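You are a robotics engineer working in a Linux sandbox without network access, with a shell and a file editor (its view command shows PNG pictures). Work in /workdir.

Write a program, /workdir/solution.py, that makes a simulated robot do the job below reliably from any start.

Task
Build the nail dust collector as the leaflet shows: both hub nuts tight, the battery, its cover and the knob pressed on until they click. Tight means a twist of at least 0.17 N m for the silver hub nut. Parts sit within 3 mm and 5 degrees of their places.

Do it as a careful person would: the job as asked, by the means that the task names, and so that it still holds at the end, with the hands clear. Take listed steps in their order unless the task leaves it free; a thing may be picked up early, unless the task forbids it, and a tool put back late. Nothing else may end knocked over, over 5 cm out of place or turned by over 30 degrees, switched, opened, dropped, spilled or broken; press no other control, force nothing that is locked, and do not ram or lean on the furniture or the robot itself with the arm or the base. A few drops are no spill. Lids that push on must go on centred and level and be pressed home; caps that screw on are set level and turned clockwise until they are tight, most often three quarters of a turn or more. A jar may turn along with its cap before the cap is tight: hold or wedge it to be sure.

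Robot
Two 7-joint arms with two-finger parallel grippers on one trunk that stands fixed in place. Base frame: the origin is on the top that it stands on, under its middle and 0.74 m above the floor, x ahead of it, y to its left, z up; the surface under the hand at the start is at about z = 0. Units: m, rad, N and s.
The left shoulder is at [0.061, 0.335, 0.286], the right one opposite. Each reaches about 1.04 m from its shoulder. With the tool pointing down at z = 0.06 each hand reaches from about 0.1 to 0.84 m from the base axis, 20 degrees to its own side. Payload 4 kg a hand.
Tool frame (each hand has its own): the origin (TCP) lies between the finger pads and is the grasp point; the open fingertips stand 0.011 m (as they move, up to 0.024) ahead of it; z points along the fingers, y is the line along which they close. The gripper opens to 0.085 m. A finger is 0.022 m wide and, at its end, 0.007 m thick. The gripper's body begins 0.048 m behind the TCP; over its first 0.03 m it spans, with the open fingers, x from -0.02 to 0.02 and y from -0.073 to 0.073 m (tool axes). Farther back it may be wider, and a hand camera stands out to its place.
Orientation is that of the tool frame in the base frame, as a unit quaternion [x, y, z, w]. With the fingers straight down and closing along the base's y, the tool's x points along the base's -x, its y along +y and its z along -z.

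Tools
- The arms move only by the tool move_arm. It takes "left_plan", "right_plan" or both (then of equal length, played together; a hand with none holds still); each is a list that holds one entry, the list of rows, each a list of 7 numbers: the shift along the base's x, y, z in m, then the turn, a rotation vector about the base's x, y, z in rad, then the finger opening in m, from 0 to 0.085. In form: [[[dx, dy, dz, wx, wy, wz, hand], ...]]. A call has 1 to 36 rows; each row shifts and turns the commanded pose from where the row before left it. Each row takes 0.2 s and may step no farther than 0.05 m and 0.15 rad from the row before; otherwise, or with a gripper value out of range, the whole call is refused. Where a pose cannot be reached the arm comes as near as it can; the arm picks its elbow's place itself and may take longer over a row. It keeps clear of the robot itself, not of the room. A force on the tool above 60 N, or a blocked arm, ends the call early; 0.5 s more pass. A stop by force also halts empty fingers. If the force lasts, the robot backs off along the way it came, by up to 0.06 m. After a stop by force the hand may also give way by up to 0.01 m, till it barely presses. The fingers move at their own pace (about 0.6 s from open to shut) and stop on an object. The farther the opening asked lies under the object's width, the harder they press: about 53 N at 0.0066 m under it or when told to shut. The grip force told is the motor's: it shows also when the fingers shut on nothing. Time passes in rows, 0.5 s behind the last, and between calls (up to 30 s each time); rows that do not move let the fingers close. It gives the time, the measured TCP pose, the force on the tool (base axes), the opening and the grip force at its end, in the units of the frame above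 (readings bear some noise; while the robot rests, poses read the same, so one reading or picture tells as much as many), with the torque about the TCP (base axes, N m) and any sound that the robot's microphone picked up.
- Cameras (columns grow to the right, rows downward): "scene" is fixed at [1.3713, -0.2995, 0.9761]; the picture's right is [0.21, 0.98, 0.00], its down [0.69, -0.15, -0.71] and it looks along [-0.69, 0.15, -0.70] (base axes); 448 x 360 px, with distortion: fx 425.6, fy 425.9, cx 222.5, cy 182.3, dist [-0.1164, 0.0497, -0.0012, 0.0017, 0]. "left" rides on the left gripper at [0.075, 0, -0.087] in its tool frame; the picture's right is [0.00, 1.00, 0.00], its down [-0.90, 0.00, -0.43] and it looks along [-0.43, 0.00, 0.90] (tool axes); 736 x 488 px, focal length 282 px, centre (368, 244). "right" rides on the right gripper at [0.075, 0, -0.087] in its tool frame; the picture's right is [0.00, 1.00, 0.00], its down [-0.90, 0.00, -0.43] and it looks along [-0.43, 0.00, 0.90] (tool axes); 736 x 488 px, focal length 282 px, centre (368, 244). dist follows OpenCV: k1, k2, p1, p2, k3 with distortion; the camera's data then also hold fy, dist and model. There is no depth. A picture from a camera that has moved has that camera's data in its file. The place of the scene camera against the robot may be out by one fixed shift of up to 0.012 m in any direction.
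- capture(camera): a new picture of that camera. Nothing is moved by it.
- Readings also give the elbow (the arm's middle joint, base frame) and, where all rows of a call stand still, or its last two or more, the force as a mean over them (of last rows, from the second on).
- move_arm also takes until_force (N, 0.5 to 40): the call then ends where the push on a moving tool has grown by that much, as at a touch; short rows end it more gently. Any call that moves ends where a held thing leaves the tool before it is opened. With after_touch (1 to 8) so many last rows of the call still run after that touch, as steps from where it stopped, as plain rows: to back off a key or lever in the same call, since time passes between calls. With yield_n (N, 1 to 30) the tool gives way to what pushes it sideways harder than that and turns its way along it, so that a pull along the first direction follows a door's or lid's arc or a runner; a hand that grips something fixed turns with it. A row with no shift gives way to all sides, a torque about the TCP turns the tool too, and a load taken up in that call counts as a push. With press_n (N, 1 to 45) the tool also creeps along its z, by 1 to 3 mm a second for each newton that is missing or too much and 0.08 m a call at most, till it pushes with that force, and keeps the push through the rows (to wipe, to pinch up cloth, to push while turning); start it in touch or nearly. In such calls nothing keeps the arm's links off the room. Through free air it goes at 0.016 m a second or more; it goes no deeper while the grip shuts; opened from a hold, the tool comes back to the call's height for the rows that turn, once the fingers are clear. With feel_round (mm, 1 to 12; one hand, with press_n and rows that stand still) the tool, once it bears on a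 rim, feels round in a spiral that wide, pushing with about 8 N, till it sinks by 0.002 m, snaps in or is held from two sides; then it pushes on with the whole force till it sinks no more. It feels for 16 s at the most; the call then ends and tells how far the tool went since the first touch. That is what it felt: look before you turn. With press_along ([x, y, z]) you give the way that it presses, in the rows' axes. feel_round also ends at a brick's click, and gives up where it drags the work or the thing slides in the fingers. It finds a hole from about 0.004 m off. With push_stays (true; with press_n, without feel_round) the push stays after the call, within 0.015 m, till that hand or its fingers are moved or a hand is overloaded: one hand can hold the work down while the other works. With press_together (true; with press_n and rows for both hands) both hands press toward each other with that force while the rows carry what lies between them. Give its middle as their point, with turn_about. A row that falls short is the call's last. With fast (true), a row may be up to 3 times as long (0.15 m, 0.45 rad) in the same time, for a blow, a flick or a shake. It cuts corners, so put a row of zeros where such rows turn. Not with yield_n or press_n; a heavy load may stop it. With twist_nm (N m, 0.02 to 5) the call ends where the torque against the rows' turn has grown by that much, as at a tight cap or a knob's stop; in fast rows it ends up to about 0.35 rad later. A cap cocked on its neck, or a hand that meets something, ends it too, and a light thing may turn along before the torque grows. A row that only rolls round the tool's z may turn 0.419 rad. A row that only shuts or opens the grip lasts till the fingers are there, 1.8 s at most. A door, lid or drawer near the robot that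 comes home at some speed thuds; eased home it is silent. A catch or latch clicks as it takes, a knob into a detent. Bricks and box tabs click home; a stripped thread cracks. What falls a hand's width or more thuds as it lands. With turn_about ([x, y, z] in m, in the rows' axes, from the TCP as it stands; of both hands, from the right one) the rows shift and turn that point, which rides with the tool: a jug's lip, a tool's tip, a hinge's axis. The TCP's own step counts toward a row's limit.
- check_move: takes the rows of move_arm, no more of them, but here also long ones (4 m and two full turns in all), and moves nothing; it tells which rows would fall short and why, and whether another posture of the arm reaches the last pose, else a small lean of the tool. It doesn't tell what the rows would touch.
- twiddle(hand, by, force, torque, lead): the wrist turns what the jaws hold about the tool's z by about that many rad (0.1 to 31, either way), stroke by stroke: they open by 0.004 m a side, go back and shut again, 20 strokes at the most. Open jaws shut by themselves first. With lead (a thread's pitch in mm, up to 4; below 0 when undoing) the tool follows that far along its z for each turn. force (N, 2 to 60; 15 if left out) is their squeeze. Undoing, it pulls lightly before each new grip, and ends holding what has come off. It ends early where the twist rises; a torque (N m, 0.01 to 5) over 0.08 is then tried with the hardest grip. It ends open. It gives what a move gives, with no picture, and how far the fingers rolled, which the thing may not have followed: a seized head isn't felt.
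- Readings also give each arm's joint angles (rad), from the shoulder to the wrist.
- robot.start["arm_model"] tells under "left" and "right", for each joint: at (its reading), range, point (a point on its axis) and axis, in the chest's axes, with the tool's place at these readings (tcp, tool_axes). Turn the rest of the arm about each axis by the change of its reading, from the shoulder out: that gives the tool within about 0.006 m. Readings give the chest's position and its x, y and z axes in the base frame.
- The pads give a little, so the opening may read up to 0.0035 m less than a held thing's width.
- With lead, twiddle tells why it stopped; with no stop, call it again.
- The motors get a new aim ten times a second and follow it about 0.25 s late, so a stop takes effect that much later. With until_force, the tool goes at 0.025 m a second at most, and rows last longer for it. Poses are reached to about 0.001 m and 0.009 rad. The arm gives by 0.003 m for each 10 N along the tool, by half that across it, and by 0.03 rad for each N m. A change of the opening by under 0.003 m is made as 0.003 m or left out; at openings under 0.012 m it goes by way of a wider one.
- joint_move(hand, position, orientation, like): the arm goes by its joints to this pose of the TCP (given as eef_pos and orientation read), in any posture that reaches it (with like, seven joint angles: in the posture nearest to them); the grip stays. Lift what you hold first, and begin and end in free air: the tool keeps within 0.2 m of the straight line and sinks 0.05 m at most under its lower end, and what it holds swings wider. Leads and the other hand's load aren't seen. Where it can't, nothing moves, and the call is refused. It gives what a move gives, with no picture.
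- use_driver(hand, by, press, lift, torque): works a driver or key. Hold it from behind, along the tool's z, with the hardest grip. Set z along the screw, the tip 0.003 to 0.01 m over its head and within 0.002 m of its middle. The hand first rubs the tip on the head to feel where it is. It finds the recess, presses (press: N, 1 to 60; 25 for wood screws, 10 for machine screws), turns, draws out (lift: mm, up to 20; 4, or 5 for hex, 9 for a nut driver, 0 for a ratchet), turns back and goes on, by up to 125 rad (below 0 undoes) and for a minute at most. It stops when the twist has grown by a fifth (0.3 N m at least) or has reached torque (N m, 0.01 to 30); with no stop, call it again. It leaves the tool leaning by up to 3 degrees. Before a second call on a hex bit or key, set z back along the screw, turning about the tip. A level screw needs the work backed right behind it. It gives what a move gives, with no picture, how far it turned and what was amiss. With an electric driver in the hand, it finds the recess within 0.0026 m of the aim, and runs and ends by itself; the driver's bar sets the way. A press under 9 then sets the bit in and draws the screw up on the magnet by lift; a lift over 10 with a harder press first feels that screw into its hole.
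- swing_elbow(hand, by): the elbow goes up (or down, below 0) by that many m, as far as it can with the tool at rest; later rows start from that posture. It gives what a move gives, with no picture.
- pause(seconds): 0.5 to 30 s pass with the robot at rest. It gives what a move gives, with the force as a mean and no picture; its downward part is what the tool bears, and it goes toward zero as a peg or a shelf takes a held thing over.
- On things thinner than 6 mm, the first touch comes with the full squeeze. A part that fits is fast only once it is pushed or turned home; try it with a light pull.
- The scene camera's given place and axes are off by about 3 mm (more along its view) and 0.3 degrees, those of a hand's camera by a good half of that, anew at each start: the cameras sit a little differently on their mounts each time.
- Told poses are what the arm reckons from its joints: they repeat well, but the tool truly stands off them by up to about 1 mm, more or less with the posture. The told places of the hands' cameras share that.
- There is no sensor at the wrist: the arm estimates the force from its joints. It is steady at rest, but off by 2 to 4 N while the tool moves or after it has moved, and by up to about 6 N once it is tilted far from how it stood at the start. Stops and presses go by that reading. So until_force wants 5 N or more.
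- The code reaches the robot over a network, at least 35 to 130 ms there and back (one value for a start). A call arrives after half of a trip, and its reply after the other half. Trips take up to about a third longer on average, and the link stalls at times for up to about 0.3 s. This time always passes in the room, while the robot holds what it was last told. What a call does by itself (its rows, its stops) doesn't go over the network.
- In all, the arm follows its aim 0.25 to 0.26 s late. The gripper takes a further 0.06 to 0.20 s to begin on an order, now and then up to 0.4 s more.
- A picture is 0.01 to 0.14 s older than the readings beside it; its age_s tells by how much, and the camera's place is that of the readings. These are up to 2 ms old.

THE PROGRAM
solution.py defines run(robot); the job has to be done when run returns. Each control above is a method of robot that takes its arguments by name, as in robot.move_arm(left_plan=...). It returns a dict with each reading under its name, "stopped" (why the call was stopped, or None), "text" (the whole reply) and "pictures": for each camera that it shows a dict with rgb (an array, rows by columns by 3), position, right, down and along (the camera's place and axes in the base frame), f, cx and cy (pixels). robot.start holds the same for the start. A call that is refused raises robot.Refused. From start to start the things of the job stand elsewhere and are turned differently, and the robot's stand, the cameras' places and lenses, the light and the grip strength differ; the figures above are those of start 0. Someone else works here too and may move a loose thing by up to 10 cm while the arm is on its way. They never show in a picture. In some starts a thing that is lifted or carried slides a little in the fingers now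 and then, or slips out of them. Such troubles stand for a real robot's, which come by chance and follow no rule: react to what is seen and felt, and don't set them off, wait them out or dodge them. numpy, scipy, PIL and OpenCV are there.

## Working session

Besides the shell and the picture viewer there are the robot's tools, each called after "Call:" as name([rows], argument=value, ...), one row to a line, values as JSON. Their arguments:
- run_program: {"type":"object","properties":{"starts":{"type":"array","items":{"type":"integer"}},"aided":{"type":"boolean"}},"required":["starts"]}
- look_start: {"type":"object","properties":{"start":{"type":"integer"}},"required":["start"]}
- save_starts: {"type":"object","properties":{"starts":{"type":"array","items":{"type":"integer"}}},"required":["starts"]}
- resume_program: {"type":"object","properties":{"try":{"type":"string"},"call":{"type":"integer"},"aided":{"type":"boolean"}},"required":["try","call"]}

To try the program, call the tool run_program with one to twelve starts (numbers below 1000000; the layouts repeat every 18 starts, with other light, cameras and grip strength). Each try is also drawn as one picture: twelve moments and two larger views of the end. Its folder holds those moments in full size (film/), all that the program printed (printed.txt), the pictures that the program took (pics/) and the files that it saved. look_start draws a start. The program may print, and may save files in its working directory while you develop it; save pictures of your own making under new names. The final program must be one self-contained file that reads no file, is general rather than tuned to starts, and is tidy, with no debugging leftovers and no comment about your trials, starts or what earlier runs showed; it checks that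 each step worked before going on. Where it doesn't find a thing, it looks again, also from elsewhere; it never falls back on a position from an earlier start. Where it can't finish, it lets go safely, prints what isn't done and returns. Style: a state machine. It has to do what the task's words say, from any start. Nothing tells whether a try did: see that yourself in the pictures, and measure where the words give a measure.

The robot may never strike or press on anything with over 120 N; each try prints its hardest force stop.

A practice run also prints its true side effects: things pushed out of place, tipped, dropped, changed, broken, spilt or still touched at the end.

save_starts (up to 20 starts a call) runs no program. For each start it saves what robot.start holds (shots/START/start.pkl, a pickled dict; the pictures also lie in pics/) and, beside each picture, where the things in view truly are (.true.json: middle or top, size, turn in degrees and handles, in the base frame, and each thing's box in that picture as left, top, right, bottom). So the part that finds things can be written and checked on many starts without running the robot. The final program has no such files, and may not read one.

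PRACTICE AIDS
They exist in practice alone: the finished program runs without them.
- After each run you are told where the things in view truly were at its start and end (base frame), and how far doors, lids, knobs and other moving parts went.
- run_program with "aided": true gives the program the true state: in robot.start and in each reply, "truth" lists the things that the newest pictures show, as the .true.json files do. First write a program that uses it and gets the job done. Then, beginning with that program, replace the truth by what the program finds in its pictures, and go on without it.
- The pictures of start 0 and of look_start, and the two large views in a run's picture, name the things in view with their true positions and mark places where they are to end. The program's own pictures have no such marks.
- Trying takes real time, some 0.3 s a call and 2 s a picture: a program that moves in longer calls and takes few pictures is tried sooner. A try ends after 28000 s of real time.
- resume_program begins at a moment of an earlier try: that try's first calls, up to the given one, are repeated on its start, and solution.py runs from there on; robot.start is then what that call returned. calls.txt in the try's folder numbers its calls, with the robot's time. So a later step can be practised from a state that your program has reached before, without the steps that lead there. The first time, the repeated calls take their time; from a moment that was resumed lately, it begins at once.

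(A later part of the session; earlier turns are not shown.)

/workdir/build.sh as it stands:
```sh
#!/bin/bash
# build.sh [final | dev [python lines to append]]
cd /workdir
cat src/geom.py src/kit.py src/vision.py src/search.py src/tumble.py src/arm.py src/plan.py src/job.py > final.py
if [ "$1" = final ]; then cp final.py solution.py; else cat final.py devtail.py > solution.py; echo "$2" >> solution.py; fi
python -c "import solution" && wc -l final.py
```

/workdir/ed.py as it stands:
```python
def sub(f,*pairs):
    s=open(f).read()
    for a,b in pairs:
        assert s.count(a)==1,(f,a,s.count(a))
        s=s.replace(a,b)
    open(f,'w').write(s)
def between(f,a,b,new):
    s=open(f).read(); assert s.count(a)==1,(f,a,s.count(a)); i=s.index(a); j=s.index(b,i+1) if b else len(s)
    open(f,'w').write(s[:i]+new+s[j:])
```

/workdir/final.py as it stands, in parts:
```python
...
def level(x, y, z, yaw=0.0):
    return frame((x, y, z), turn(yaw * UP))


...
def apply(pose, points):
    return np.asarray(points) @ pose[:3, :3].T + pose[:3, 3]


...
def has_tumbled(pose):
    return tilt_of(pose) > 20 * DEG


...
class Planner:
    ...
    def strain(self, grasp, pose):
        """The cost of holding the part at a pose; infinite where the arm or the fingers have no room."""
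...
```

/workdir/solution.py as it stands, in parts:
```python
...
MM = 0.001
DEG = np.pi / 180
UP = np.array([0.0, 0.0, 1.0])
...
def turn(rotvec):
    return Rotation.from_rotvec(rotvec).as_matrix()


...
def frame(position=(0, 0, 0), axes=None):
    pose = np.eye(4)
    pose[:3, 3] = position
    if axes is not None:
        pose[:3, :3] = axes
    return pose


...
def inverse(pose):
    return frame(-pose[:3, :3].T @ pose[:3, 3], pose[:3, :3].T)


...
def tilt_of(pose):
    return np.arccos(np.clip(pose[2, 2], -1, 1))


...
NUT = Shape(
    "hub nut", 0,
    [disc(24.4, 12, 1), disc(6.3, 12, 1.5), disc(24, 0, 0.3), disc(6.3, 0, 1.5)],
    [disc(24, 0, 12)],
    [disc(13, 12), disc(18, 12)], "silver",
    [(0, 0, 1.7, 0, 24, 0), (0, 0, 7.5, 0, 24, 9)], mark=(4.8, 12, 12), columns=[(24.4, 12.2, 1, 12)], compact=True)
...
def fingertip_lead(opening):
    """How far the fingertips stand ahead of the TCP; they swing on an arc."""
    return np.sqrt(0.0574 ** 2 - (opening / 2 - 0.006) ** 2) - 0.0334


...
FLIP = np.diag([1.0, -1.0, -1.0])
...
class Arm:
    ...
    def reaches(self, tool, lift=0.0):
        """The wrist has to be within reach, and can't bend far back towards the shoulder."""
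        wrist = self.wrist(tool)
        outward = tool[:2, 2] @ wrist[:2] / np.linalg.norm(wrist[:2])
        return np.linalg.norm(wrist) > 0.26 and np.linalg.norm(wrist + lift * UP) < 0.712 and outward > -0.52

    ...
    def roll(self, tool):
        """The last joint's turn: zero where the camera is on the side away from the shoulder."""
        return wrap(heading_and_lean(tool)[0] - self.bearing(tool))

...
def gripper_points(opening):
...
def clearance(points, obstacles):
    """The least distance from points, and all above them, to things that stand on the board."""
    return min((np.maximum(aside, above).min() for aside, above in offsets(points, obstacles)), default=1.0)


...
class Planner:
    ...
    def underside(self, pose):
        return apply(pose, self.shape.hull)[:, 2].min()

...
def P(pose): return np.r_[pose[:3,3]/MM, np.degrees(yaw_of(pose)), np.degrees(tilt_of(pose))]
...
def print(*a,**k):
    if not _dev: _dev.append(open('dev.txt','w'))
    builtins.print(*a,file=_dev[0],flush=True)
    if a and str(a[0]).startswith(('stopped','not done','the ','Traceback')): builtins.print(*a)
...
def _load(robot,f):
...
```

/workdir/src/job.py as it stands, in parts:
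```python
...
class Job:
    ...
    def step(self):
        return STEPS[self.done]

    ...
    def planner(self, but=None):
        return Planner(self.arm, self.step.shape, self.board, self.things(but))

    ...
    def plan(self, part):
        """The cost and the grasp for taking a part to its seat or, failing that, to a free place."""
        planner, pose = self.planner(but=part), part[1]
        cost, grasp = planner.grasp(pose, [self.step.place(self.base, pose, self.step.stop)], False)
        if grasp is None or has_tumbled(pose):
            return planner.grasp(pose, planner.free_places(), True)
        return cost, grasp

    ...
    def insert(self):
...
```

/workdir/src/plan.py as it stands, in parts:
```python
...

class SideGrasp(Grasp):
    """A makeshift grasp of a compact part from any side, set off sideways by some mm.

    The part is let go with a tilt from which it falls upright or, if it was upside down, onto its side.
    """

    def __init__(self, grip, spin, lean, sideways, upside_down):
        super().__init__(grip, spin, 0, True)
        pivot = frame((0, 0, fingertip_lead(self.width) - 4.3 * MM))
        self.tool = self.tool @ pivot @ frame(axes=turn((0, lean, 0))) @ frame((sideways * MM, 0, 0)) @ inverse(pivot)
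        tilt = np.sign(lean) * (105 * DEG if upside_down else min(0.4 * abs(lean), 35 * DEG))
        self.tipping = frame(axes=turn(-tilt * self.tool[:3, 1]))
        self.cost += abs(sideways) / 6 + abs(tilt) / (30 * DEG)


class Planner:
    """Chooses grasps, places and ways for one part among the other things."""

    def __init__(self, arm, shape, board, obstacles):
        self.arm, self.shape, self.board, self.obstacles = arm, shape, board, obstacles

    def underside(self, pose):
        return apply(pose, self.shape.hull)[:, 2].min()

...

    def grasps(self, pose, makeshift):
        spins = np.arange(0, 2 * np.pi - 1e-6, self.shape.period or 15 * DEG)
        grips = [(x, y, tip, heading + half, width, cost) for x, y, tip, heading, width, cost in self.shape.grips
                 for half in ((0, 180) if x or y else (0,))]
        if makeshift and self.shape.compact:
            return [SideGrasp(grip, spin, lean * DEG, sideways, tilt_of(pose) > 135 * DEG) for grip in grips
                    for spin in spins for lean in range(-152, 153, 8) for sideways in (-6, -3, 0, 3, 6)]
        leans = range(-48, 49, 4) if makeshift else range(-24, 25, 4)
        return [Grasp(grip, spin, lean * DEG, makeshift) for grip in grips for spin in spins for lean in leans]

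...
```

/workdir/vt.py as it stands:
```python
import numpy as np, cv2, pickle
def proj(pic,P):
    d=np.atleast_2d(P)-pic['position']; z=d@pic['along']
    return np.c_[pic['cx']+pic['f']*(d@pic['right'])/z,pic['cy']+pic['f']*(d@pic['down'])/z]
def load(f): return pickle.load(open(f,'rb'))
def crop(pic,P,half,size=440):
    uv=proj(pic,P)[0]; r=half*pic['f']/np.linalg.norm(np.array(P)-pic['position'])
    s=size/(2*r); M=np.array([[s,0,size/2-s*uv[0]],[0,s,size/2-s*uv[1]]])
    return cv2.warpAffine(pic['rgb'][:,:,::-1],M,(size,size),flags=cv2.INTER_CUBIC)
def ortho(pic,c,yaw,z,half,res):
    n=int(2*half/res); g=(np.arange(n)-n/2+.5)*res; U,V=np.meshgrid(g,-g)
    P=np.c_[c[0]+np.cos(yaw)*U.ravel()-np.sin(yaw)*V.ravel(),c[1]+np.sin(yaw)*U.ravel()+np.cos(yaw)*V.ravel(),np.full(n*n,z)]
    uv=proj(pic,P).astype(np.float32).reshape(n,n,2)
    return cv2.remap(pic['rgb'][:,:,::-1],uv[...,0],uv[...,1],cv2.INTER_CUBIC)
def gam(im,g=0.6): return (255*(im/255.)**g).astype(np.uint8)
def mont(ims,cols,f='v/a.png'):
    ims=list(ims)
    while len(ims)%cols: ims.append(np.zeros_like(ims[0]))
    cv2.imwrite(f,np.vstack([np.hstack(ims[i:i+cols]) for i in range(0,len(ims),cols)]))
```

```bash
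cd /workdir; sed -n 270,520p src/job.py; cat devtail.py; cat dd.sh rep.sh
```

```text
        self.arm.grip(self.grasp.width - 7 * MM)
        return self.is_holding()

    def pick(self):
        """Grip the part, and see how it sits in the fingers while it still rests on the board."""
        arm, (shape, pose) = self.arm, self.part
        arm.move(self.hover(pose))
        if self.take_hold(pose):
            view = arm.look()
            resting, support = fit([view], shape, pose, others=self.things(but=self.part), reach=4)
            if support > LIKELY and gap_between(resting, pose) < 4 * MM:
                self.forget(self.part)
                self.held = inverse(view.tool) @ resting
                self.bias = inverse(fit_held(view, shape, self.held)[0]) @ self.held
                return self.set_down if self.grasp.makeshift else self.carry
        arm.grip(self.grasp.ajar)
        arm.move(self.hover(pose), 0.02)
        return self.approach

    def salvage(self):
        """Take a part that has tumbled, at the pose that views from all round give."""
        arm, (shape, pose) = self.arm, self.part
        arm.opening = OPEN
        views = self.look_round(apply(pose, shape.middle))
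        pose, support = fit_tumbled(views, shape, pose, self.things(but=self.part))
        self.forget(self.part)
        if support < LIKELY:
            return self.survey
        self.part = (shape, pose)
        self.loose.append(self.part)
        grasp = self.plan(self.part)[1]
        if grasp is None:
            return self.approach
        self.grasp, arm.opening, goal = grasp, grasp.ajar, pose @ grasp.tool
        self.travel(shifted(goal, 0.05 * (UP - goal[2, 1] * goal[:3, 1])))
        if not self.take_hold(pose):
            self.let_go()
            return self.salvage
        self.forget(self.part)
        self.held = inverse(grasp.tool)
        return self.set_down

    def is_holding(self):
        return abs(self.arm.width - self.grasp.width) < 2.5 * MM

    def track_held(self, view):
        """Follow the part in the fingers; tells whether it was seen there."""
        held, support = find_held(view, self.step.shape, self.held @ inverse(self.bias))
        if support > LIKELY:
            self.held = held @ self.bias
        return support > LIKELY

    def tool_at(self, height):
        """The tool's pose that holds the part level over its seat."""
        return self.step.place(self.base, self.arm.tool @ self.held, height) @ inverse(self.held)

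    def carry(self):
        return self.align if self.haul(self.tool_at(self.step.entry + HOVER)) else self.recover

    def recover(self):
        """The part has left the fingers; over its seat it may have dropped right in."""
        print(f"the {self.step.shape.name} slipped out")
        over_seat = gap_between(self.tool_at(0), self.arm.tool) < 15 * MM
        self.last_seen, self.held = self.arm.tool[:3, 3], None
        self.arm.slide(0.05 * UP)
        return self.inspect if over_seat else self.survey

    def set_down(self, upside_down=False):
        """Put the part on a free place of the board. How it then lies is noted where no picture would tell."""
        arm, planner = self.arm, self.planner()
        _, pose = planner.release(self.grasp, planner.free_places() or [self.part[1]])
        goal = pose @ inverse(self.held)
        if not self.haul(shifted(goal, HOVER * UP)):
            return self.recover
        arm.lower(goal, 8, 0.003, beyond=2 * MM)
        self.last_seen = pose[:3, 3]
        self.let_go()
        if upside_down:
            pose = pose @ frame(planner.shape.top * UP, FLIP)
        if tilt_of(pose) < 90 * DEG:
            return self.survey
        self.loose.append((planner.shape, pose))
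        return self.approach

    def let_go(self):
        self.held = None
        self.arm.grip(self.grasp.ajar)
        self.arm.slide(0.04 * UP)

    # ------------------------------------------------------------ fitting a part

    def align(self):
        """See the part and its seat in one picture, and bring the one over the other."""
        arm = self.arm
        view = arm.look()
        if not self.is_holding():
            return self.recover
        if not self.track_held(view):
            return self.set_down
        if not self.track_base(view, (self.step.shape, view.tool @ self.held)):
            arm.move(at_height(arm.tool, min(arm.tool[2, 3] + 0.05, 0.25)))
            return self.align
        goal = self.tool_at(self.step.entry + HOVER)
        if gap_between(goal, arm.tool) > 10 * MM:
            return self.carry
        if is_near(goal, arm.tool, 8 * MM, 2 * DEG):
            return self.insert
        arm.move(at_height(goal, max(goal[2, 3], arm.tool[2, 3])), 0.01)
        arm.lower(goal, 8)
        return self.align

    def insert(self):
        arm, step = self.arm, self.step
        arm.settle(self.tool_at(step.entry + 2.5 * MM), 0.35 * MM)
        goal = at_height(arm.tool, self.tool_at(step.stop)[2, 3])
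        engaged = min(5 * MM, 0.55 * (step.entry - step.stop))
        short = arm.lower(goal, step.push, 0.002, beyond=0 if step.finish == "sink" else 6 * MM)
        if short > engaged and self.visits["insert"] > 1 and self.is_holding():
            arm.play([STILL] * 5, press_n=10, feel_round=min(self.visits["insert"], 4), press_along=[0, 0, -1])
            short = arm.lower(goal, step.push, 0.002)
        if not self.is_holding():
            return self.recover
        no_thread = step.finish == "screw" and short < -3.5 * MM
        if short <= engaged and not no_thread:
            self.let_go()
            return self.inspect
        arm.move(at_height(arm.tool, self.tool_at(step.entry + HOVER)[2, 3]), 0.01)
        if no_thread:
            return self.set_down(upside_down=True)
        return self.align if self.visits["insert"] % 3 else self.set_down

    def rate_seated(self, view):
        step, ratings = self.step, []
        self.track_base(view, (step.shape, step.place(self.base, self.part[1], step.stop)))
        for height in (step.stop, step.seat[2]) if step.finish else [step.seat[2]]:
            seat = step.place(self.base, self.part[1], height)
            pose = fit([view], step.shape, seat, SEATED, self.things(), reach=3)[0]
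            ratings.append(rate(view, step.shape, pose, self.things()) * is_near(pose, seat, 3 * MM, 5 * DEG))
        return max(ratings)

    def inspect(self):
        """See that the part has gone onto its seat, from several sides unless that is plain at once."""
        step, self.arm.opening, ratings = self.step, OPEN, []
        self.last_seen = apply(self.base, step.seat + step.shape.height * UP)
        for roll in (0, 1.3, -1.3):
            if not ratings or ratings[0] < PLAIN:
                ratings += map(self.rate_seated, self.look_at(self.last_seen, 0.19, [roll]))
        if sum(ratings) <= LIKELY * len(ratings):
            return self.survey
        return {"screw": self.screw, "click": self.press, "sink": self.press, None: self.tick_off}[step.finish]

    def over_seat(self, height, gap=0.0):
        """Bring the fingertips to a gap above a height over the seat; gives the pose without the gap."""
        arm = self.arm
        goal = arm.upright(apply(self.base, np.r_[self.step.seat[:2], height + fingertip_lead(arm.opening)]))
        arm.move(at_height(goal, max(arm.tool[2, 3], goal[2, 3] + gap)), 0.01)
        arm.lower(shifted(goal, gap * UP), 8)
        arm.settle(at_height(goal, arm.tool[2, 3]), 0.7 * MM)
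        return goal

    def touch_top(self):
        """Feel with the shut fingertips how far the part stands above its home."""
        step = self.step
        self.arm.grip(0)
        goal = self.over_seat(step.seat[2] + step.shape.top, step.stop - step.seat[2] + 5 * MM)
        return self.arm.lower(goal, 6, 0.002, beyond=5 * MM)

    def press(self):
        """Push harder bit by bit, giving way sideways so that the base stays put, until the part clicks."""
        arm, clicks = self.arm, self.step.finish == "click"
        if self.touch_top() < -3.5 * MM:
            return self.inspect
        for _ in range(20):
            if (clicks and "snap" in arm.sounds) or arm.force[2] > (52 if clicks else 12):
                break
            arm.play([np.r_[0.12 * MM * arm.force[:2], -2 * MM, 0, 0, 0], STILL, STILL])
        arm.slide((0.35 * MM * max(arm.force[2], 0) + 8 * MM) * UP, 0.01)
        home = self.touch_top() < 3 * MM
        arm.slide(0.03 * UP)
        if home and (not clicks or "snap" in arm.sounds):
            return self.tick_off
        return self.inspect if self.visits["press"] % 3 else self.survey

    def turn_nut(self, by):
        """Take the nut afresh and turn it; tells how far it went and whether it came up tight."""
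        arm = self.arm
        arm.grip(self.grasp.ajar)
        self.over_seat(self.step.seat[2] + 2.5 * MM)
        reply = arm.read(self.robot.twiddle(hand=arm.side, by=by, force=15, torque=NUT_TORQUE, lead=int(np.sign(by))))
        return abs(reply["fingers rolled"]), "torque asked for" in str(reply["stopped"])

    def screw(self):
        """Run the nut down. It is tight when it resists the torque again at once, and stands at its home."""
        rolled, tight = self.turn_nut(13.0)
        if not tight or rolled > 0.45:
            return self.screw
        self.arm.slide(0.02 * UP)
        home = self.touch_top() < 2.5 * MM
        self.arm.slide(0.02 * UP)
        if home:
            return self.tick_off
        self.turn_nut(-13.0)
        return self.screw

    def tick_off(self):
        step = self.step
        print(f"step {self.done + 1}: {step.shape.name} fitted")
        self.assembly = self.assembly.with_part(step.shape, step.seat, step.weight)
        self.done, self.visits, self.arm.sounds = self.done + 1, Counter(), ""
        return self.approach if self.done < len(STEPS) else self.withdraw

    # ------------------------------------------------------------ ending

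    def withdraw(self):
        self.rise(self.arm)
        print("the dust collector is built")

    def give_up(self, trouble):
        print(f"stopped: {trouble}")
        print("not done:", ", ".join(step.shape.name for step in STEPS[self.done:]))
        if self.arm is None:
            return
        try:
            if self.held is not None:
                self.set_down()
            self.rise(self.arm)
        except self.robot.Refused as refusal:
            print(f"the hand couldn't be drawn back: {refusal}")


def run(robot):
    job = Job(robot)
    job.run(job.find_base)


# ================================================================ development tail
import pickle, time, os, traceback
np.set_printoptions(precision=2, suppress=True, linewidth=170)
SHAPES = {s.name: s for s in [BASE] + [st.shape for st in STEPS]}
def P(pose): return np.r_[pose[:3,3]/MM, np.degrees(yaw_of(pose)), np.degrees(tilt_of(pose))]
import builtins
_dev=[]
def print(*a,**k):
    if not _dev: _dev.append(open('dev.txt','w'))
    builtins.print(*a,file=_dev[0],flush=True)
    if a and str(a[0]).startswith(('stopped','not done','the ','Traceback')): builtins.print(*a)
class Spy:
    def __init__(s, r, n=0): s.r=r; s.start=r.start; s.n=n; s.Refused=r.Refused; s.log=open('log.txt','w'); s.idle='none'; s.t=0
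    def __getattr__(s, k):
        f=getattr(s.r,k)
        def g(**kw):
            s.n+=1
            s.log.write(f"--- {s.n} {k} { {a:(b if 'plan' not in a else (len(b[0]),np.round(np.sum(b[0],0)[:6],4).tolist(),round(b[0][-1][6],4))) for a,b in kw.items()} }\n")
            r=f(**kw); s.last=r; s.t=r.get('time_s',s.t)
            s.log.write('\n'.join(l for l in r['text'].split('\n') if not l.startswith((s.idle,'chest')) and 'elbow' not in l and 'allow' not in l)+'\n'); s.log.flush()
            for l in r['text'].split('\n'):
                if not l.startswith(('left','right','chest','time_s','taken','strokes','stops so far')) and 'changed by as much as was asked' not in l: print('      !',s.n,l[:170])
            return r
        return g
_depth=[0]
def _quiet(f):
    def g(*a,**k):
        _depth[0]+=1
        try: return f(*a,**k)
        finally: _depth[0]-=1
    return g
_fit,_detect,_look,_lower=fit,_quiet(detect),Arm.look,Arm.lower
def fit(views,shape,pose,*a,**k):
    p,s=_fit(views,shape,pose,*a,**k)
    if not _depth[0]: print('    fit',shape.name,round(s,2),P(inverse(pose)@p))
    return p,s
_find_held=_quiet(find_held)
def find_held(view,shape,last):
    h,s=_find_held(view,shape,last); d=h@inverse(last); print('    held',round(s,2),'slid',(apply(d,PADS[:3,3])-PADS[:3,3])/MM,np.degrees(rotvec_of(d[:3,:3]))); return h,s
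_pin=_quiet(pin_down)
def pin_down(views,shape,rough,others):
    r,p=_pin(views,shape,rough,others); print('    pin',shape.name,len(views),round(r,2),P(rough),P(p)); return r,p
_dt=_quiet(detect_tumbled)
def detect_tumbled(views,shape,point,span,others):
    t=time.time(); r,p=_dt(views,shape,point,span,others); print('    tumbled',shape.name,len(views),round(r,2),P(p),'middle',apply(p,shape.middle)/MM,round(time.time()-t),'s'); return r,p
_plan=Job.plan
def plan(self,part):
    t=time.time(); c,g=_plan(self,part)
    if g is None or g.makeshift: print('    plan',part[0].name,P(part[1]),round(c,1),g and ('slant',round(180-np.degrees(tilt_of(part[1]@g.tool))),'lean',round(180-np.degrees(tilt_of(g.tool))),'tip',round(np.degrees(tilt_of(g.tipping)))),round(time.time()-t),'s')
    return c,g
Job.plan=plan
_rate=rate
def rate(view,shape,pose,others=()):
    r=_rate(view,shape,pose,others)
    if not _depth[0]: print('    rate',shape.name,round(r,2))
    return r
_confirm=_quiet(confirm)
def confirm(views,shape,pose,others):
    r=_confirm(views,shape,pose,others)
    if not _depth[0] and r and min(r)<.6: print('    confirm',shape.name,np.array(r),P(pose))
    return r
def detect(views,shape,floor,*a,**k):
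    t=time.time(); F=_detect(views,shape,floor,*a,**k)
    print('    detect',shape.name,floor,round(time.time()-t,1),'s',[(round(float(r),2),*np.round(P(p)[[0,1,3]]).astype(int).tolist()) for r,p in F[:4]]); return F
def look(self):
    v=_look(self); n=self.robot.n; print('    look',n)
    d=dict(v.__dict__); d['image']=v.image.astype(np.uint8)
    j=JOB[0]; pickle.dump(dict(view=d,state=STATE[0],done=j.done,base=j.base,held=j.held,bias=j.bias,part=j.part and (j.part[0].name,j.part[1]),loose=[(s.name,p) for s,p in j.loose],truth=self.robot.last.get('truth')),open(f'v{n:04d}.pkl','wb'))
    return v
def lower(self,goal,*a,**k):
    r=_lower(self,goal,*a,**k); print('    lower',round(r/MM,1),self.force,(self.tool[:2,3]-goal[:2,3])/MM); return r
Arm.look,Arm.lower=look,lower
JOB,STATE=[None],[None]
def _save(j,name):
    d={k:v for k,v in j.__dict__.items() if k not in ('robot','arms','arm','assembly','loose','part','grasp','first_views')}
    d.update(arms=[{a:b for a,b in arm.__dict__.items() if a!='robot'} for arm in j.arms],arm=j.arm and j.arms.index(j.arm),loose=[(s.name,p) for s,p in j.loose],part=j.part and (j.part[0].name,j.part[1]),grasp=j.grasp and j.grasp.__dict__,state=name,n=j.robot.n)
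    pickle.dump(d,open(f's{j.robot.n:04d}.pkl','wb'))
def _load(robot,f):
    d=pickle.load(open(f,'rb')); j=Job.__new__(Job); j.__dict__.update(d); j.robot=Spy(robot,d['n']); j.first_views=[]; j.arms=[]
    for a in d['arms']:
        arm=Arm.__new__(Arm); arm.__dict__.update(a); arm.robot=j.robot; j.arms.append(arm)
    j.arm=j.arms[d['arm']]; j.loose=[(SHAPES[n],p) for n,p in d['loose']]; j.assembly=BASE
    for st in STEPS[:j.done]: j.assembly=j.assembly.with_part(st.shape,st.seat,st.weight)
    if d['part']: j.part=next((t for t in j.loose if np.array_equal(t[1],d['part'][1])),(SHAPES[d['part'][0]],d['part'][1]))
    if d['grasp']: j.grasp=Grasp.__new__(Grasp); j.grasp.tipping=frame(); j.grasp.__dict__.update(d['grasp'])
    return j,getattr(j,d['state'])
RESUME,UNTIL,MORE=None,99,1
def run(robot):
    T0=time.time()
    global UNTIL
    if RESUME:
        import glob
        def miss(f):
            d=pickle.load(open(f,'rb'))
            return 9 if d['arm'] is None else sum(np.abs(a['tool'][:3,3]-robot.start[a['side']+'_eef_pos']).sum() for a in d['arms'])
        f=min(sorted(glob.glob(RESUME),reverse=True),key=miss); print('resumed',f,miss(f))
        job,state=_load(robot,f); job.visits=Counter(); UNTIL=min(UNTIL,job.done+MORE)
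    else: job=Job(Spy(robot)); state=job.find_base
    JOB[0]=job
    def wrapped(state):
        def g():
            STATE[0]=state.__name__
            if job.arm: job.robot.idle='left' if job.arm.side=='right' else 'right'
            print(f'== {job.done} {state.__name__} call {job.robot.n} t {job.robot.t} real {time.time()-T0:.0f}',flush=True); _save(job,state.__name__)
            if job.done>=UNTIL: return None
            n=state(); return n and wrapped(n)
        g.__name__=state.__name__; return g
    try: job.run(wrapped(state))
    except Exception: print(traceback.format_exc())
    builtins.print('done',job.done,'real',round(time.time()-T0))
DROP={}; LATE=0
_rng=np.random.default_rng(); _dropped=set(); _carry=Job.carry; _play=Arm.play; _left=[None]
def play(self,steps,**k):
    if _left[0] is None or len(steps)<_left[0]:
        if _left[0] is not None: _left[0]-=len(steps)
        return _play(self,steps,**k)
    n,_left[0]=_left[0],None; wide=min(self.width+.008,OPEN)
    rows=[[*map(float,s),float(self.opening if i<n-1 else wide)] for i,s in enumerate(steps[:n+2])]
    self.read(self.robot.move_arm(**{self.side+'_plan':[rows[:36]]})); self.opening=wide; _play(self,[STILL]*3); return False
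def carry(self):
    sh=self.step.shape
    if self.done not in _dropped and _rng.random()<DROP.get(sh.name,DROP.get('',0)):
        goal=self.tool_at(self.step.entry+HOVER); way=self.planner().way(self.held,goal)
        total=len(self.arm.way_to(way[0],.015))+len(way)-2
        _left[0]=int(_rng.integers(max(2,int(LATE*total)),total+1)); print('    DROP',sh.name,_left[0],'of',total)
    _dropped.add(self.done); r=_carry(self); _left[0]=None
    if r.__name__=='recover': print('    LEFT',sh.name,P(inverse(self.base)@self.arm.tool@self.held))
    return r
Job.carry,Arm.play=carry,play
#!/bin/bash
# dd.sh RUN : condensed dev log
grep -vE "^\s+(look|lower -?0\.|fit base|detect)|stops so far|rolled|torque asked" runs/$1*/dev.txt | sed 's/  */ /g' | cut -c1-${2:-170} | awk '/^==/{printf "\n%s %s(%s):",$2,$3,$5; next} {printf " |%s",$0}'; echo
#!/bin/bash
# rep.sh NNN : unusual things in the tries of a run
for d in runs/$1_start*; do echo "## $d $(tail -1 $d/printed.txt)"
grep -E "^== " $d/dev.txt | awk '{k=$2; a[k]=a[k]" "$3} END{for(i=0;i<15;i++) {s=a[i]; t=s; sub(/^ find_base take_position calibrate survey/,"",t); if (t !~ /^ approach pick carry align( align)? insert inspect( press| screw screw screw screw)? tick_off$/ && t!=" withdraw" && t!="") print "  ",i,s}}'
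awk '/^== /{st=$2" "$3" "$5} /!/ && !/stops so far|rolled|torque asked|heard: snap$/{print "   ["st"]",$0} /held/ && /slid/{g=$0; gsub(/[\[\]]/," ",g); split(g,f," "); m=0; for(i=4;i<=9;i++){x=f[i]<0?-f[i]:f[i]; if(x>m)m=x}; if(m>1.2||f[2]<0.6) print "   ["st"]",$0} /fit /{g=$0; sub(/^ *fit [a-z ]+/,"",g); gsub(/[\[\]]/," ",g); split(g,f," "); if(f[1]<0.55||f[2]^2+f[3]^2>6.2) print "   ["st"]",$0}' $d/dev.txt | sed 's/  */ /g' | cut -c1-150
done
```

```bash
cd /workdir; cat ed.py t22.py; cat dv.py | head -60; ls runs | tail -30
```

```text
def sub(f,*pairs):
    s=open(f).read()
    for a,b in pairs:
        assert s.count(a)==1,(f,a,s.count(a))
        s=s.replace(a,b)
    open(f,'w').write(s)
def between(f,a,b,new):
    s=open(f).read(); assert s.count(a)==1,(f,a,s.count(a)); i=s.index(a); j=s.index(b,i+1) if b else len(s)
    open(f,'w').write(s[:i]+new+s[j:])
# offline: plan grasps and ways from saved states
import sys,glob,time,pickle,numpy as np
sys.path.insert(0,'.'); import solution as S
from solution import *
class R: Refused=Exception; start=None
import builtins; print=builtins.print
S.Spy=lambda r,n=0:r
for run in sys.argv[1:]:
    for f in sorted(glob.glob(run+'/s[0-9]*.pkl')):
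        d=pickle.load(open(f,'rb'))
        if d['state']=='pick':
            j,_=S._load(R(),f); t=time.time(); c,g=j.plan(j.part); same=g and np.allclose(g.tool,j.grasp.tool); tp=time.time()-t
        if d['state']=='carry':
            j,_=S._load(R(),f); t=time.time(); way=j.planner().way(j.held,j.tool_at(j.step.entry+HOVER))
            pts=np.array([(inverse(j.base)@w@j.held)[:3,3] for w in way])/MM
            print(f[9:16],j.step.shape.name[:7],same,f'{tp:.1f} {time.time()-t:.1f}s',pts[[0,len(pts)//2],:2].round().astype(int).tolist(),pts[:,2].round().astype(int).tolist())
import pickle,glob,json
from vt import mont,gam
exec(open('src/geom.py').read()); exec(open('src/kit.py').read()); exec(open('src/vision.py').read()); exec(open('src/search.py').read()); exec(open('src/tumble.py').read())
np.set_printoptions(precision=2,suppress=True,linewidth=160)
_a=np.radians(25.48)
MOUNT0=frame([0.075,0,-0.0875],np.array([[0,1,0],[-np.cos(_a),0,-np.sin(_a)],[-np.sin(_a),0,np.cos(_a)]]).T)
def oldview(f,off=(-1.35e-3,-.3e-3,.25e-3),mount=MOUNT0):
    d=pickle.load(open(f,'rb')); p=d['pic']
    Rc=Rotation.from_matrix(np.array([p['right'],p['down'],p['along']]).T).as_matrix()
    return View(p,frame(p['position']-off,Rc)@inverse(MOUNT0),mount,d['last']['right_gripper_width'])
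def overlay(view,items,size=660,half=None,g=0.75,centre=None):
    pts=[]
    for shape,pose,*o in items:
        s=EdgeSearch(view,shape,pose,o[0] if o else (),3)
        if len(s.points): pts.append(s.pixels)
    allp=np.vstack(pts) if pts else np.array([[0,0],[736,488.]])
    ref=pts[0] if pts else allp
    lo,hi=ref.min(0),ref.max(0); c=(lo+hi)/2; r=(hi-lo).max()/2+12
    if half: r=half
    if centre is not None: c=np.array(centre,float)
    k=size/2/r; M=np.array([[k,0,size/2-k*c[0]],[0,k,size/2-k*c[1]]])
    im=gam(cv2.warpAffine(np.clip(view.image[:,:,::-1],0,255).astype(np.uint8),M,(size,size),flags=cv2.INTER_CUBIC),g)
    for p in allp@M[:,:2].T+M[:,2]: cv2.circle(im,(int(round(p[0]*16)),int(round(p[1]*16))),17,(0,0,255),-1,cv2.LINE_AA,4)
    return im
def orthov(view,pose,z,half,size=660,g=0.75,grid=5):
    res=2*half/size; a=(np.arange(size)-size/2+.5)*res; U,V=np.meshgrid(a,-a)
    uv=view.project(apply(pose,np.c_[U.ravel(),V.ravel(),np.full(size*size,z)]))[0].reshape(size,size,2)
    im=gam(np.clip(view.sample(uv)[:,:,::-1],0,255).astype(np.uint8),g)
    for m in np.arange(-200,200,grid):
        x=int(round(size/2+m*MM/res-.5))
        if 0<=x<size:
            L=10 if m%(2*grid)==0 else 5
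            cv2.line(im,(x,0),(x,L),(0,0,255)); cv2.line(im,(0,x),(L,x),(0,0,255))
            if L==10: cv2.putText(im,str(m),(x-8,22),0,.33,(0,0,255)); cv2.putText(im,str(-m),(12,x+3),0,.33,(0,0,255))
    return im
def newview(f,mount=MOUNT0,h='right'):
    d=pickle.load(open(f,'rb')); l=d['last']
    return View(d['pic'],frame(l[h+'_eef_pos'],Rotation.from_quat(l[h+'_orientation']).as_matrix()),mount,l[h+'_gripper_width'])
class S_: pass
def mk(outl,blocks,h,sp=2):
    s=S_(); P=[rounded_outline(*np.array(o[:6],float)*MM,sp*MM) for o in outl]
    s.points=np.vstack([p[0] for p in P]); s.tangents=np.vstack([p[1] for p in P]); s.weights=np.ones(len(s.points))
    s.ids=np.concatenate([np.full(len(p[0]),i) for i,p in enumerate(P)])
    s.blocks=np.array(blocks,float).reshape(-1,7)*MM; s.height=h*MM; s.outl=outl; return s
def refine(views,poses,shape,free,spread=0.6):
    """per outline: solve cx,cy,w,d,z"""
    out=[]
    S=[EdgeSearch(v,shape,p,(),3) for v,p in zip(views,poses)]
    for j,o in enumerate(shape.outl):
        A=[];b=[];W=[]
        for s,p in zip(S,poses):
            if not len(s.points): continue
            miss,w,slope,local=s.match(p,spread); m=shape.ids[s.index]==j
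            own=(slope@(s.view.camera[:3,:3].T@p[:3,:3]))[m]*MM; q=s.points[m]/MM-(o[0],o[1],0)
            if o[2]==o[3]==2*o[4]:
                A.append(np.c_[own[:,:2],(own[:,:2]*q[:,:2]).sum(1)/o[2],0*q[:,0],own[:,2]])
            else: A.append(np.c_[own[:,:2],own[:,0]*np.sign(q[:,0])/2,own[:,1]*np.sign(q[:,1])/2,own[:,2]])
            b.append(miss[m]);W.append(w[m])
        A=np.vstack(A);b=np.concatenate(b);W=np.concatenate(W)
        f=np.array([c in free[j] for c in 'xywdz']); A=A*f
016_start38
016_start39
017_start38
018_start40
018_start41
018_start42
018_start43
018_start44
018_start45
018_start46
018_start47
018_start48
018_start49
018_start50
018_start51
019_start52
019_start53
019_start54
019_start55
019_start56
019_start57
019_start58
019_start59
019_start60
019_start62
020_start60
021_start28
022_start26
023_start30
024_start33
```

```bash
cd /workdir; python - <<'E'
from ed import *
between('src/plan.py','class SideGrasp','class Planner','''class SideGrasp(Grasp):
    """A makeshift grasp of a compact part from any side, set off sideways by some mm.

    The part is to be let go with a tilt, from which it falls onto the face that is then lowest.
    """

    def __init__(self, grip, spin, lean, sideways, tilt):
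        super().__init__(grip, spin, 0, True)
        pivot = frame((0, 0, fingertip_lead(self.width) - 4.3 * MM))
        self.tool = self.tool @ pivot @ frame(axes=turn((0, lean, 0))) @ frame((sideways * MM, 0, 0)) @ inverse(pivot)
        self.tipping = frame(axes=turn(-np.copysign(tilt, lean) * self.tool[:3, 1]))
        self.cost += abs(sideways) / 6 + tilt / (30 * DEG)


''')
sub('src/plan.py',('''    def grasps(self, pose, makeshift):
''','''    def grasps(self, pose, makeshift):
        """What is upside down is first laid on its side. A nut on its edge looks the same from both ends."""
'''),
('''            return [SideGrasp(grip, spin, lean * DEG, sideways, tilt_of(pose) > 135 * DEG) for grip in grips
                    for spin in spins for lean in range(-152, 153, 8) for sideways in (-6, -3, 0, 3, 6)]
''','''            tilts = [105] if tilt_of(pose) > 135 * DEG else [0, 18, 35] + [145] * (self.shape is NUT)
            leans = [(lean, tilt) for lean in range(-152, 153, 8) for tilt in tilts if abs(abs(lean) - tilt) < 56]
            return [SideGrasp(grip, spin, lean * DEG, sideways, tilt * DEG) for grip in grips for spin in spins
                    for lean, tilt in leans for sideways in (-6, -3, 0, 3, 6)]
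'''))
sub('src/job.py',('''        if upside_down:
            pose = pose @ frame(planner.shape.top * UP, FLIP)
        if tilt_of(pose) < 90 * DEG:
            return self.survey
''','''        if upside_down:
            pose = pose @ frame(planner.shape.top * UP, FLIP)
        elif not 90 * DEG < tilt_of(pose) < 120 * DEG:
            return self.survey
'''))
E
./build.sh dev; ./dd.sh 023 200 | tail -8; ls runs/023_start30 | head -50
cat > t24.py <<'E'
import sys,glob,time,pickle,numpy as np
sys.path.insert(0,'.'); import solution as S
from solution import *
class R: Refused=Exception; start=None
import builtins; print=builtins.print
S.print=print
S.Spy=lambda r,n=0:r
j,_=S._load(R(),sys.argv[1])
for part in j.loose:
    if part[0] is j.step.shape: print(part[0].name,P(inverse(j.base)@part[1])); j.plan(part)
E
f=$(ls runs/023_start30/s[0-9]*.pkl | tail -1); echo $f; python t24.py $f
```

```text
1579 final.py
4 insert(405):
4 inspect(412): | fit hub nut 0.84 [-0.49 0.05 0. 0. 0. ] | rate hub nut 0.84 | fit hub nut 0.6 [-1.31 -0.35 0. 0. 0. ] | rate hub nut 0.59
4 screw(415):
4 screw(419):
4 screw(423):
4 screw(428):
4 tick_off(439): |step 5: hub nut fitted
5 approach(439):
calls.txt
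dev.txt
film
film.png
log.txt
pics
printed.txt
s0211.pkl
s0212.pkl
s0374.pkl
s0389.pkl
s0393.pkl
s0398.pkl
s0399.pkl
s0403.pkl
s0405.pkl
s0412.pkl
s0415.pkl
s0419.pkl
s0423.pkl
s0428.pkl
s0439.pkl
solution.py
v0215.pkl
v0218.pkl
v0221.pkl
v0224.pkl
v0227.pkl
v0230.pkl
v0233.pkl
v0236.pkl
v0239.pkl
v0242.pkl
v0245.pkl
v0248.pkl
v0251.pkl
v0254.pkl
v0257.pkl
v0260.pkl
v0263.pkl
v0266.pkl
v0269.pkl
v0272.pkl
v0275.pkl
v0278.pkl
v0281.pkl
v0284.pkl
v0287.pkl
v0290.pkl
v0293.pkl
runs/023_start30/s0439.pkl
hub nut [ -37.92  -64.61   24.07 -143.75   90.7 ]
    plan hub nut [ 570.82 -101.45   32.05   -8.89   90.7 ] inf None 2 s
```

```bash
cd /workdir; cat >> t24.py <<'E'
for part in j.loose:
    if part[0] is j.step.shape and has_tumbled(part[1]):
        pose=part[1]; rel=inverse(j.base)@pose; print('axis',rel[:3,2],'middle',apply(rel,part[0].middle)/MM)
        pl=j.planner(but=part); G=pl.grasps(pose,True); ok=[g for g in G if pl.strain(g,pose)<99]; print(len(G),len(ok))
        # on the free board
        for k in range(4):
          for s in (1,-1):
            p=j.base@level(-.16,-.1,0,k*np.pi/4)@frame((0,0,.012),turn((s*np.pi/2,0,0)))@frame(-part[0].middle)
            j2=j; c,g=j.plan((part[0],p))
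E
python t24.py runs/023_start30/s0439.pkl
```

```text
hub nut [ -37.92  -64.61   24.07 -143.75   90.7 ]
    plan hub nut [ 570.82 -101.45   32.05   -8.89   90.7 ] inf None 2 s
axis [ 0.08 -1.   -0.01] middle [-37.43 -70.59  24.  ]
17040 0
    plan hub nut [ 677.78 -167.24   19.99  134.86   90.01] 25.7 ('slant', 10, 'lean', 80, 'tip', 35) 2 s
    plan hub nut [ 686.28 -158.77   19.99  134.87   89.99] 29.7 ('slant', 6, 'lean', 96, 'tip', 145) 2 s
    plan hub nut [ 682.02 -169.01   19.99  179.87   90.01] 39.1 ('slant', 18, 'lean', 80, 'tip', 35) 2 s
    plan hub nut [ 682.04 -157.01   19.99  179.87   89.99] inf None 2 s
    plan hub nut [ 686.26 -167.26   19.99 -135.13   90.01] inf None 2 s
    plan hub nut [ 677.8  -158.76   19.99 -135.14   89.99] inf None 2 s
    plan hub nut [ 688.03 -163.02   19.99  -90.12   90.  ] inf None 2 s
    plan hub nut [ 676.03 -162.99   19.99  -90.14   90.  ] inf None 2 s
```

```bash
cd /workdir; cat > t25.py <<'E'
import sys,glob,time,pickle,numpy as np
sys.path.insert(0,'.'); import solution as S
from solution import *
class R: Refused=Exception; start=None
import builtins; print=builtins.print
S.print=print
S.Spy=lambda r,n=0:r
j,_=S._load(R(),sys.argv[1])
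part=[p for p in j.loose if has_tumbled(p[1])][0]
pose=part[1]; pl=j.planner(but=part); arm=j.arm
res=[]
for g in pl.grasps(pose,True):
    tool=pose@g.tool; roll, slant, skew = abs(arm.roll(tool)), np.pi - tilt_of(tool), abs(tool[2, 1])
    if slant>56*DEG or skew>.35: continue
    res.append((roll,slant/DEG,skew,arm.reaches(tool,.07),(apply(tool, gripper_points(g.width))[:, 2].min()-pl.underside(pose))/MM,clearance(apply(tool, gripper_points(g.ajar)), pl.obstacles)/MM))
res=np.array(res); print(res[np.argsort(-res[:,5])[::4][:14]])
j.loose=[]
for k in range(4):
    for s in (1,-1):
        p=j.base@level(-.18,-.1,0,k*np.pi/4)@frame((0,0,.012),turn((s*np.pi/2,0,0)))@frame(-part[0].middle)
        c,g=j.plan((part[0],p))
E
python t25.py runs/023_start30/s0439.pkl
```

```text
[[ 2.7   3.13  0.03  1.    8.    0.44]
 [ 2.7   3.13  0.03  1.    7.79  0.23]
 [ 2.67  5.52  0.03  1.    7.58  0.09]
 [ 0.39 18.77  0.03  1.    5.84  0.09]
 [ 2.73 10.82  0.03  1.    7.36 -0.03]
 [ 0.35 34.74  0.03  0.    5.97 -0.09]
 [ 2.78 26.75  0.03  0.    6.34 -0.13]
 [ 0.39 18.77  0.03  1.    6.8  -0.17]
 [ 2.66  5.52  0.03  1.    7.3  -0.19]
 [ 0.39 18.77  0.03  1.    5.91 -0.39]
 [ 2.53 21.11  0.29  1.    0.47 -0.48]
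 [ 0.39 18.77  0.03  1.    6.87 -0.5 ]
 [ 2.8  42.73  0.03  0.    5.79 -0.54]
 [ 0.47  5.52  0.03  1.    6.95 -0.54]]
    plan hub nut [ 691.89 -181.42   19.99  134.86   90.01] 25.3 ('slant', 2, 'lean', 88, 'tip', 35) 2 s
    plan hub nut [ 700.39 -172.95   19.99  134.87   89.99] 24.7 ('slant', 26, 'lean', 64, 'tip', 35) 2 s
    plan hub nut [ 696.13 -183.18   19.99  179.87   90.01] 24.7 ('slant', 26, 'lean', 64, 'tip', 35) 2 s
    plan hub nut [ 696.15 -171.18   19.99  179.87   89.99] 24.8 ('slant', 42, 'lean', 48, 'tip', 35) 2 s
    plan hub nut [ 700.37 -181.43   19.99 -135.13   90.01] 24.8 ('slant', 26, 'lean', 64, 'tip', 35) 2 s
    plan hub nut [ 691.91 -172.93   19.99 -135.14   89.99] 25.3 ('slant', 10, 'lean', 80, 'tip', 35) 2 s
    plan hub nut [ 702.14 -177.2    19.99  -90.12   90.  ] 24.6 ('slant', 26, 'lean', 64, 'tip', 35) 2 s
    plan hub nut [ 690.14 -177.17   19.99  -90.14   90.  ] 25.3 ('slant', 2, 'lean', 88, 'tip', 35) 2 s
```

```bash
cd /workdir; python - <<'E'
from ed import *
between('src/plan.py','class SideGrasp','class Planner','''class SideGrasp(Grasp):
    """A makeshift grasp of a compact part from any side, with an offset along the tool's axes in mm.

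    The part is to be let go with a tilt, from which it falls onto the face that is then lowest.
    """

    OFFSETS = [(x, 0, 0) for x in (-6, -3, 0, 3, 6)] + [(x, 0, -2.5) for x in (-3, 0, 3)]

    def __init__(self, grip, spin, lean, offset, tilt):
        super().__init__(grip, spin, 0, True)
        pivot = frame((0, 0, fingertip_lead(self.width) - 4.3 * MM))
        self.tool = self.tool @ pivot @ frame(axes=turn((0, lean, 0))) @ frame(np.multiply(offset, MM)) @ inverse(pivot)
        self.tipping = frame(axes=turn(-np.copysign(tilt, lean) * self.tool[:3, 1]))
        self.cost += abs(offset[0]) / 6 - offset[2] + tilt / (30 * DEG)


''')
sub('src/plan.py',('''[SideGrasp(grip, spin, lean * DEG, sideways, tilt * DEG) for grip in grips for spin in spins
                    for lean, tilt in leans for sideways in (-6, -3, 0, 3, 6)]''','''[SideGrasp(grip, spin, lean * DEG, offset, tilt * DEG) for grip in grips for spin in spins
                    for lean, tilt in leans for offset in SideGrasp.OFFSETS]'''))
E
./build.sh dev;  python t24.py runs/023_start30/s0439.pkl | head -4; grep -hE "pin|tumbled" runs/02[0-4]*/dev.txt | sed 's/  */ /g' | cut -c1-140
```

```text
1581 final.py
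hub nut [ -37.92  -64.61   24.07 -143.75   90.7 ]
    plan hub nut [ 570.82 -101.45   32.05   -8.89   90.7 ] 30.6 ('slant', 11, 'lean', 80, 'tip', 35) 3 s
axis [ 0.08 -1.   -0.01] middle [-37.43 -70.59  24.  ]
27264 8
 pin hub nut 3 0.29 [756.1 -46.35 8. 0. 0. ] [756.64 -48.64 -0. 0. 0. ]
 pin hub nut 3 0.23 [636.27 233.38 34. 0. 0. ] [637.13 231.35 34. -1.49 0. ]
 pin hub nut 3 0.85 [604.06 187.07 34. -0. 0. ] [602.59 177.92 27.59 -3.92 35.27]
 pin hub nut 3 0.91 [425.82 221.98 8. 0. 0. ] [425.66 221.65 8. -0.17 0. ]
 pin motor 3 0.12 [ 328.5 -138.63 -0. 37.99 0. ] [ 326.29 -138.14 -0. 44.43 0. ]
 pin motor 3 0.21 [ 350.99 -127.2 34. 37.81 0. ] [ 358.21 -124.3 34. 40.93 0. ]
 pin motor 3 0.2 [ 341. -145.67 8. 34.99 0. ] [ 340.35 -147.06 34. 39.05 0. ]
 pin motor 3 0.18 [ 356.7 -175.51 0. 39.64 0. ] [ 360.16 -170.44 0. 45.35 0. ]
 pin motor 3 0.15 [ 367.77 -180.48 8. 38.91 0. ] [ 370.66 -180.92 0. 46.19 0. ]
 pin motor 3 0.28 [321.24 -15.86 34. 44.54 0. ] [321.39 -19.26 34. 39.54 0. ]
 pin motor 3 0.32 [334.52 -30.99 34. 44.98 0. ] [333.57 -29.73 0. 43.35 0. ]
 pin motor 3 0.44 [391.85 -2.3 8. 70.02 0. ] [389.38 -11.81 9.52 72.62 14.45]
 pin motor 3 0.23 [683.87 -46.23 34. 47.86 0. ] [683.54 -43.7 8. 48.92 0. ]
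 pin motor 3 0.32 [ 629.49 -331.43 -0. 51.76 0. ] [ 627.75 -329.49 34. 45.68 0. ]
 pin motor 3 0.29 [ 654.61 -358.88 0. 44.22 0. ] [ 652.57 -364.71 34. 45.99 0. ]
 pin motor 3 0.18 [ 367.79 -179.26 8. 38.52 0. ] [ 369.01 -179.83 0. 45.59 0. ]
 pin motor 3 0.22 [ 650.61 -347.84 8. 42.44 0. ] [ 649.32 -350.71 34. 42.87 0. ]
 pin motor 3 0.22 [ 640.15 -343.27 -0. 41.27 0. ] [ 638.52 -342.71 34. 37.94 0. ]
 pin motor 3 0.19 [ 356.05 -174.42 0. 37.01 0. ] [ 358.35 -168.46 -0. 44.19 0. ]
 tumbled motor 5 0.66 [394.84 4.25 24.57 69.69 90.65] middle [385.19 -22.04 24.25] 19 s
 pin motor 3 0.82 [348.47 82.17 8. 45.13 0. ] [349.01 82.43 8. 45.57 0. ]
 pin motor 3 0.29 [382.72 10.25 34. 45.12 0. ] [381.32 11.14 8. 47.42 0. ]
 pin knob 3 0.67 [554.86 41.04 0. -0. 0. ] [555.01 39.87 8. -0. 0. ]
 pin motor 3 0.31 [357.32 -10.7 34. 44.49 0. ] [356.36 -8.83 -0. 30.65 0. ]
 pin motor 3 0.32 [390.43 -48.98 34. 40.61 0. ] [391.18 -50.99 34. 44.49 0. ]
 pin motor 3 0.43 [390. -1.79 34. 44.91 0. ] [382. -7. 19.38 44.57 10.12]
 pin motor 3 0.4 [354.57 -15.54 34. 44.7 0. ] [353.02 -16.01 0. 45.22 0. ]
 pin motor 3 0.35 [342.23 1.02 34. 42.05 0. ] [339.57 0.74 -0. 45.03 0. ]
 pin motor 3 0.24 [ 636.37 -327.63 8. 46.86 0. ] [ 631. -327.87 34. 45.12 0. ]
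 pin motor 3 0.53 [365.29 -24.04 34. 46.55 0. ] [366.13 -33.88 -0. 43.01 0. ]
 pin motor 3 0.27 [265.65 74.35 34. 44.79 0. ] [260.15 74.59 -0. 45.73 0. ]
 pin motor 3 0.23 [ 669.49 -347.31 8. 43.48 0. ] [ 670.69 -348.28 34. 45. 0. ]
 pin motor 3 0.25 [260.45 83.28 34. 44.44 0. ] [261.78 81.72 34. 45.84 0. ]
 pin motor 3 0.0 [ 85.45 385.67 8. 61.44 0. ] [ 89.01 385.03 8. 52.36 0. ]
 pin motor 3 0.34 [545.81 15.02 8. 50.84 0. ] [542.45 19.1 18.44 54.73 12.31]
 pin motor 3 0.28 [285.03 58.34 34. 37.16 0. ] [286. 53.97 34. 34.09 0. ]
 tumbled motor 5 0.79 [534.95 7.02 24.23 62.08 53.93] middle [550.98 23. 40.72] 16 s
 pin motor 3 0.82 [494.9 110.66 8. 45.02 0. ] [494.59 110.83 8. 45.05 0. ]
 pin hub nut 3 0.34 [ 462.88 -299.18 8. -0. 0. ] [ 460.1 -294.92 8. -0. 0. ]
 pin hub nut 3 0.44 [ 443.65 -278.51 -0. -0. 0. ] [ 443.21 -280.08 -0. 0.44 0. ]
 pin hub nut 3 0.46 [ 446.33 -289.85 -0. -0. 0. ] [ 449.46 -284.17 -0. 1.56 0. ]
 pin hub nut 3 0.35 [580.72 -94.73 34. 0. 0. ] [574.49 -97.98 34. 0.3 0. ]
 pin hub nut 3 0.42 [559.27 -85.01 34. -0. 0. ] [558.23 -85.52 21.73 -0. 4.4 ]
 pin hub nut 3 0.39 [583.89 -98.33 34. 0. 0. ] [584.25 -96.27 34. 0. 0. ]
 pin hub nut 3 0.38 [576.58 -89.87 34. 0. 0. ] [576.68 -90.35 34. -0. 0. ]
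 pin hub nut 3 0.56 [ 371.89 -210.86 8. 0. 0. ] [ 364.62 -217.51 16.4 2.32 37.04]
 pin hub nut 3 0.42 [ 462.32 -304.62 8. -0. 0. ] [ 453.44 -296.59 34. 0.53 0. ]
 pin hub nut 3 0.54 [ 444.57 -276.07 8. 0. 0. ] [ 441.21 -280.04 20.15 0.89 32.44]
 pin hub nut 3 0.36 [565.66 -94.52 34. -0. 0. ] [565.11 -90.47 34. 0.05 0. ]
 pin hub nut 3 0.47 [ 585.34 -105. 34. 0. 0. ] [ 588.29 -108.13 38.38 0.93 19.27]
 tumbled hub nut 5 0.81 [ 570.82 -101.45 32.05 -8.89 90.7 ] middle [574.72 -96.88 31.98] 9 s
 pin impeller 3 0.9 [475.23 -34.24 34. -0. 0. ] [479.6 -37.68 43.07 0.3 10.22]
```

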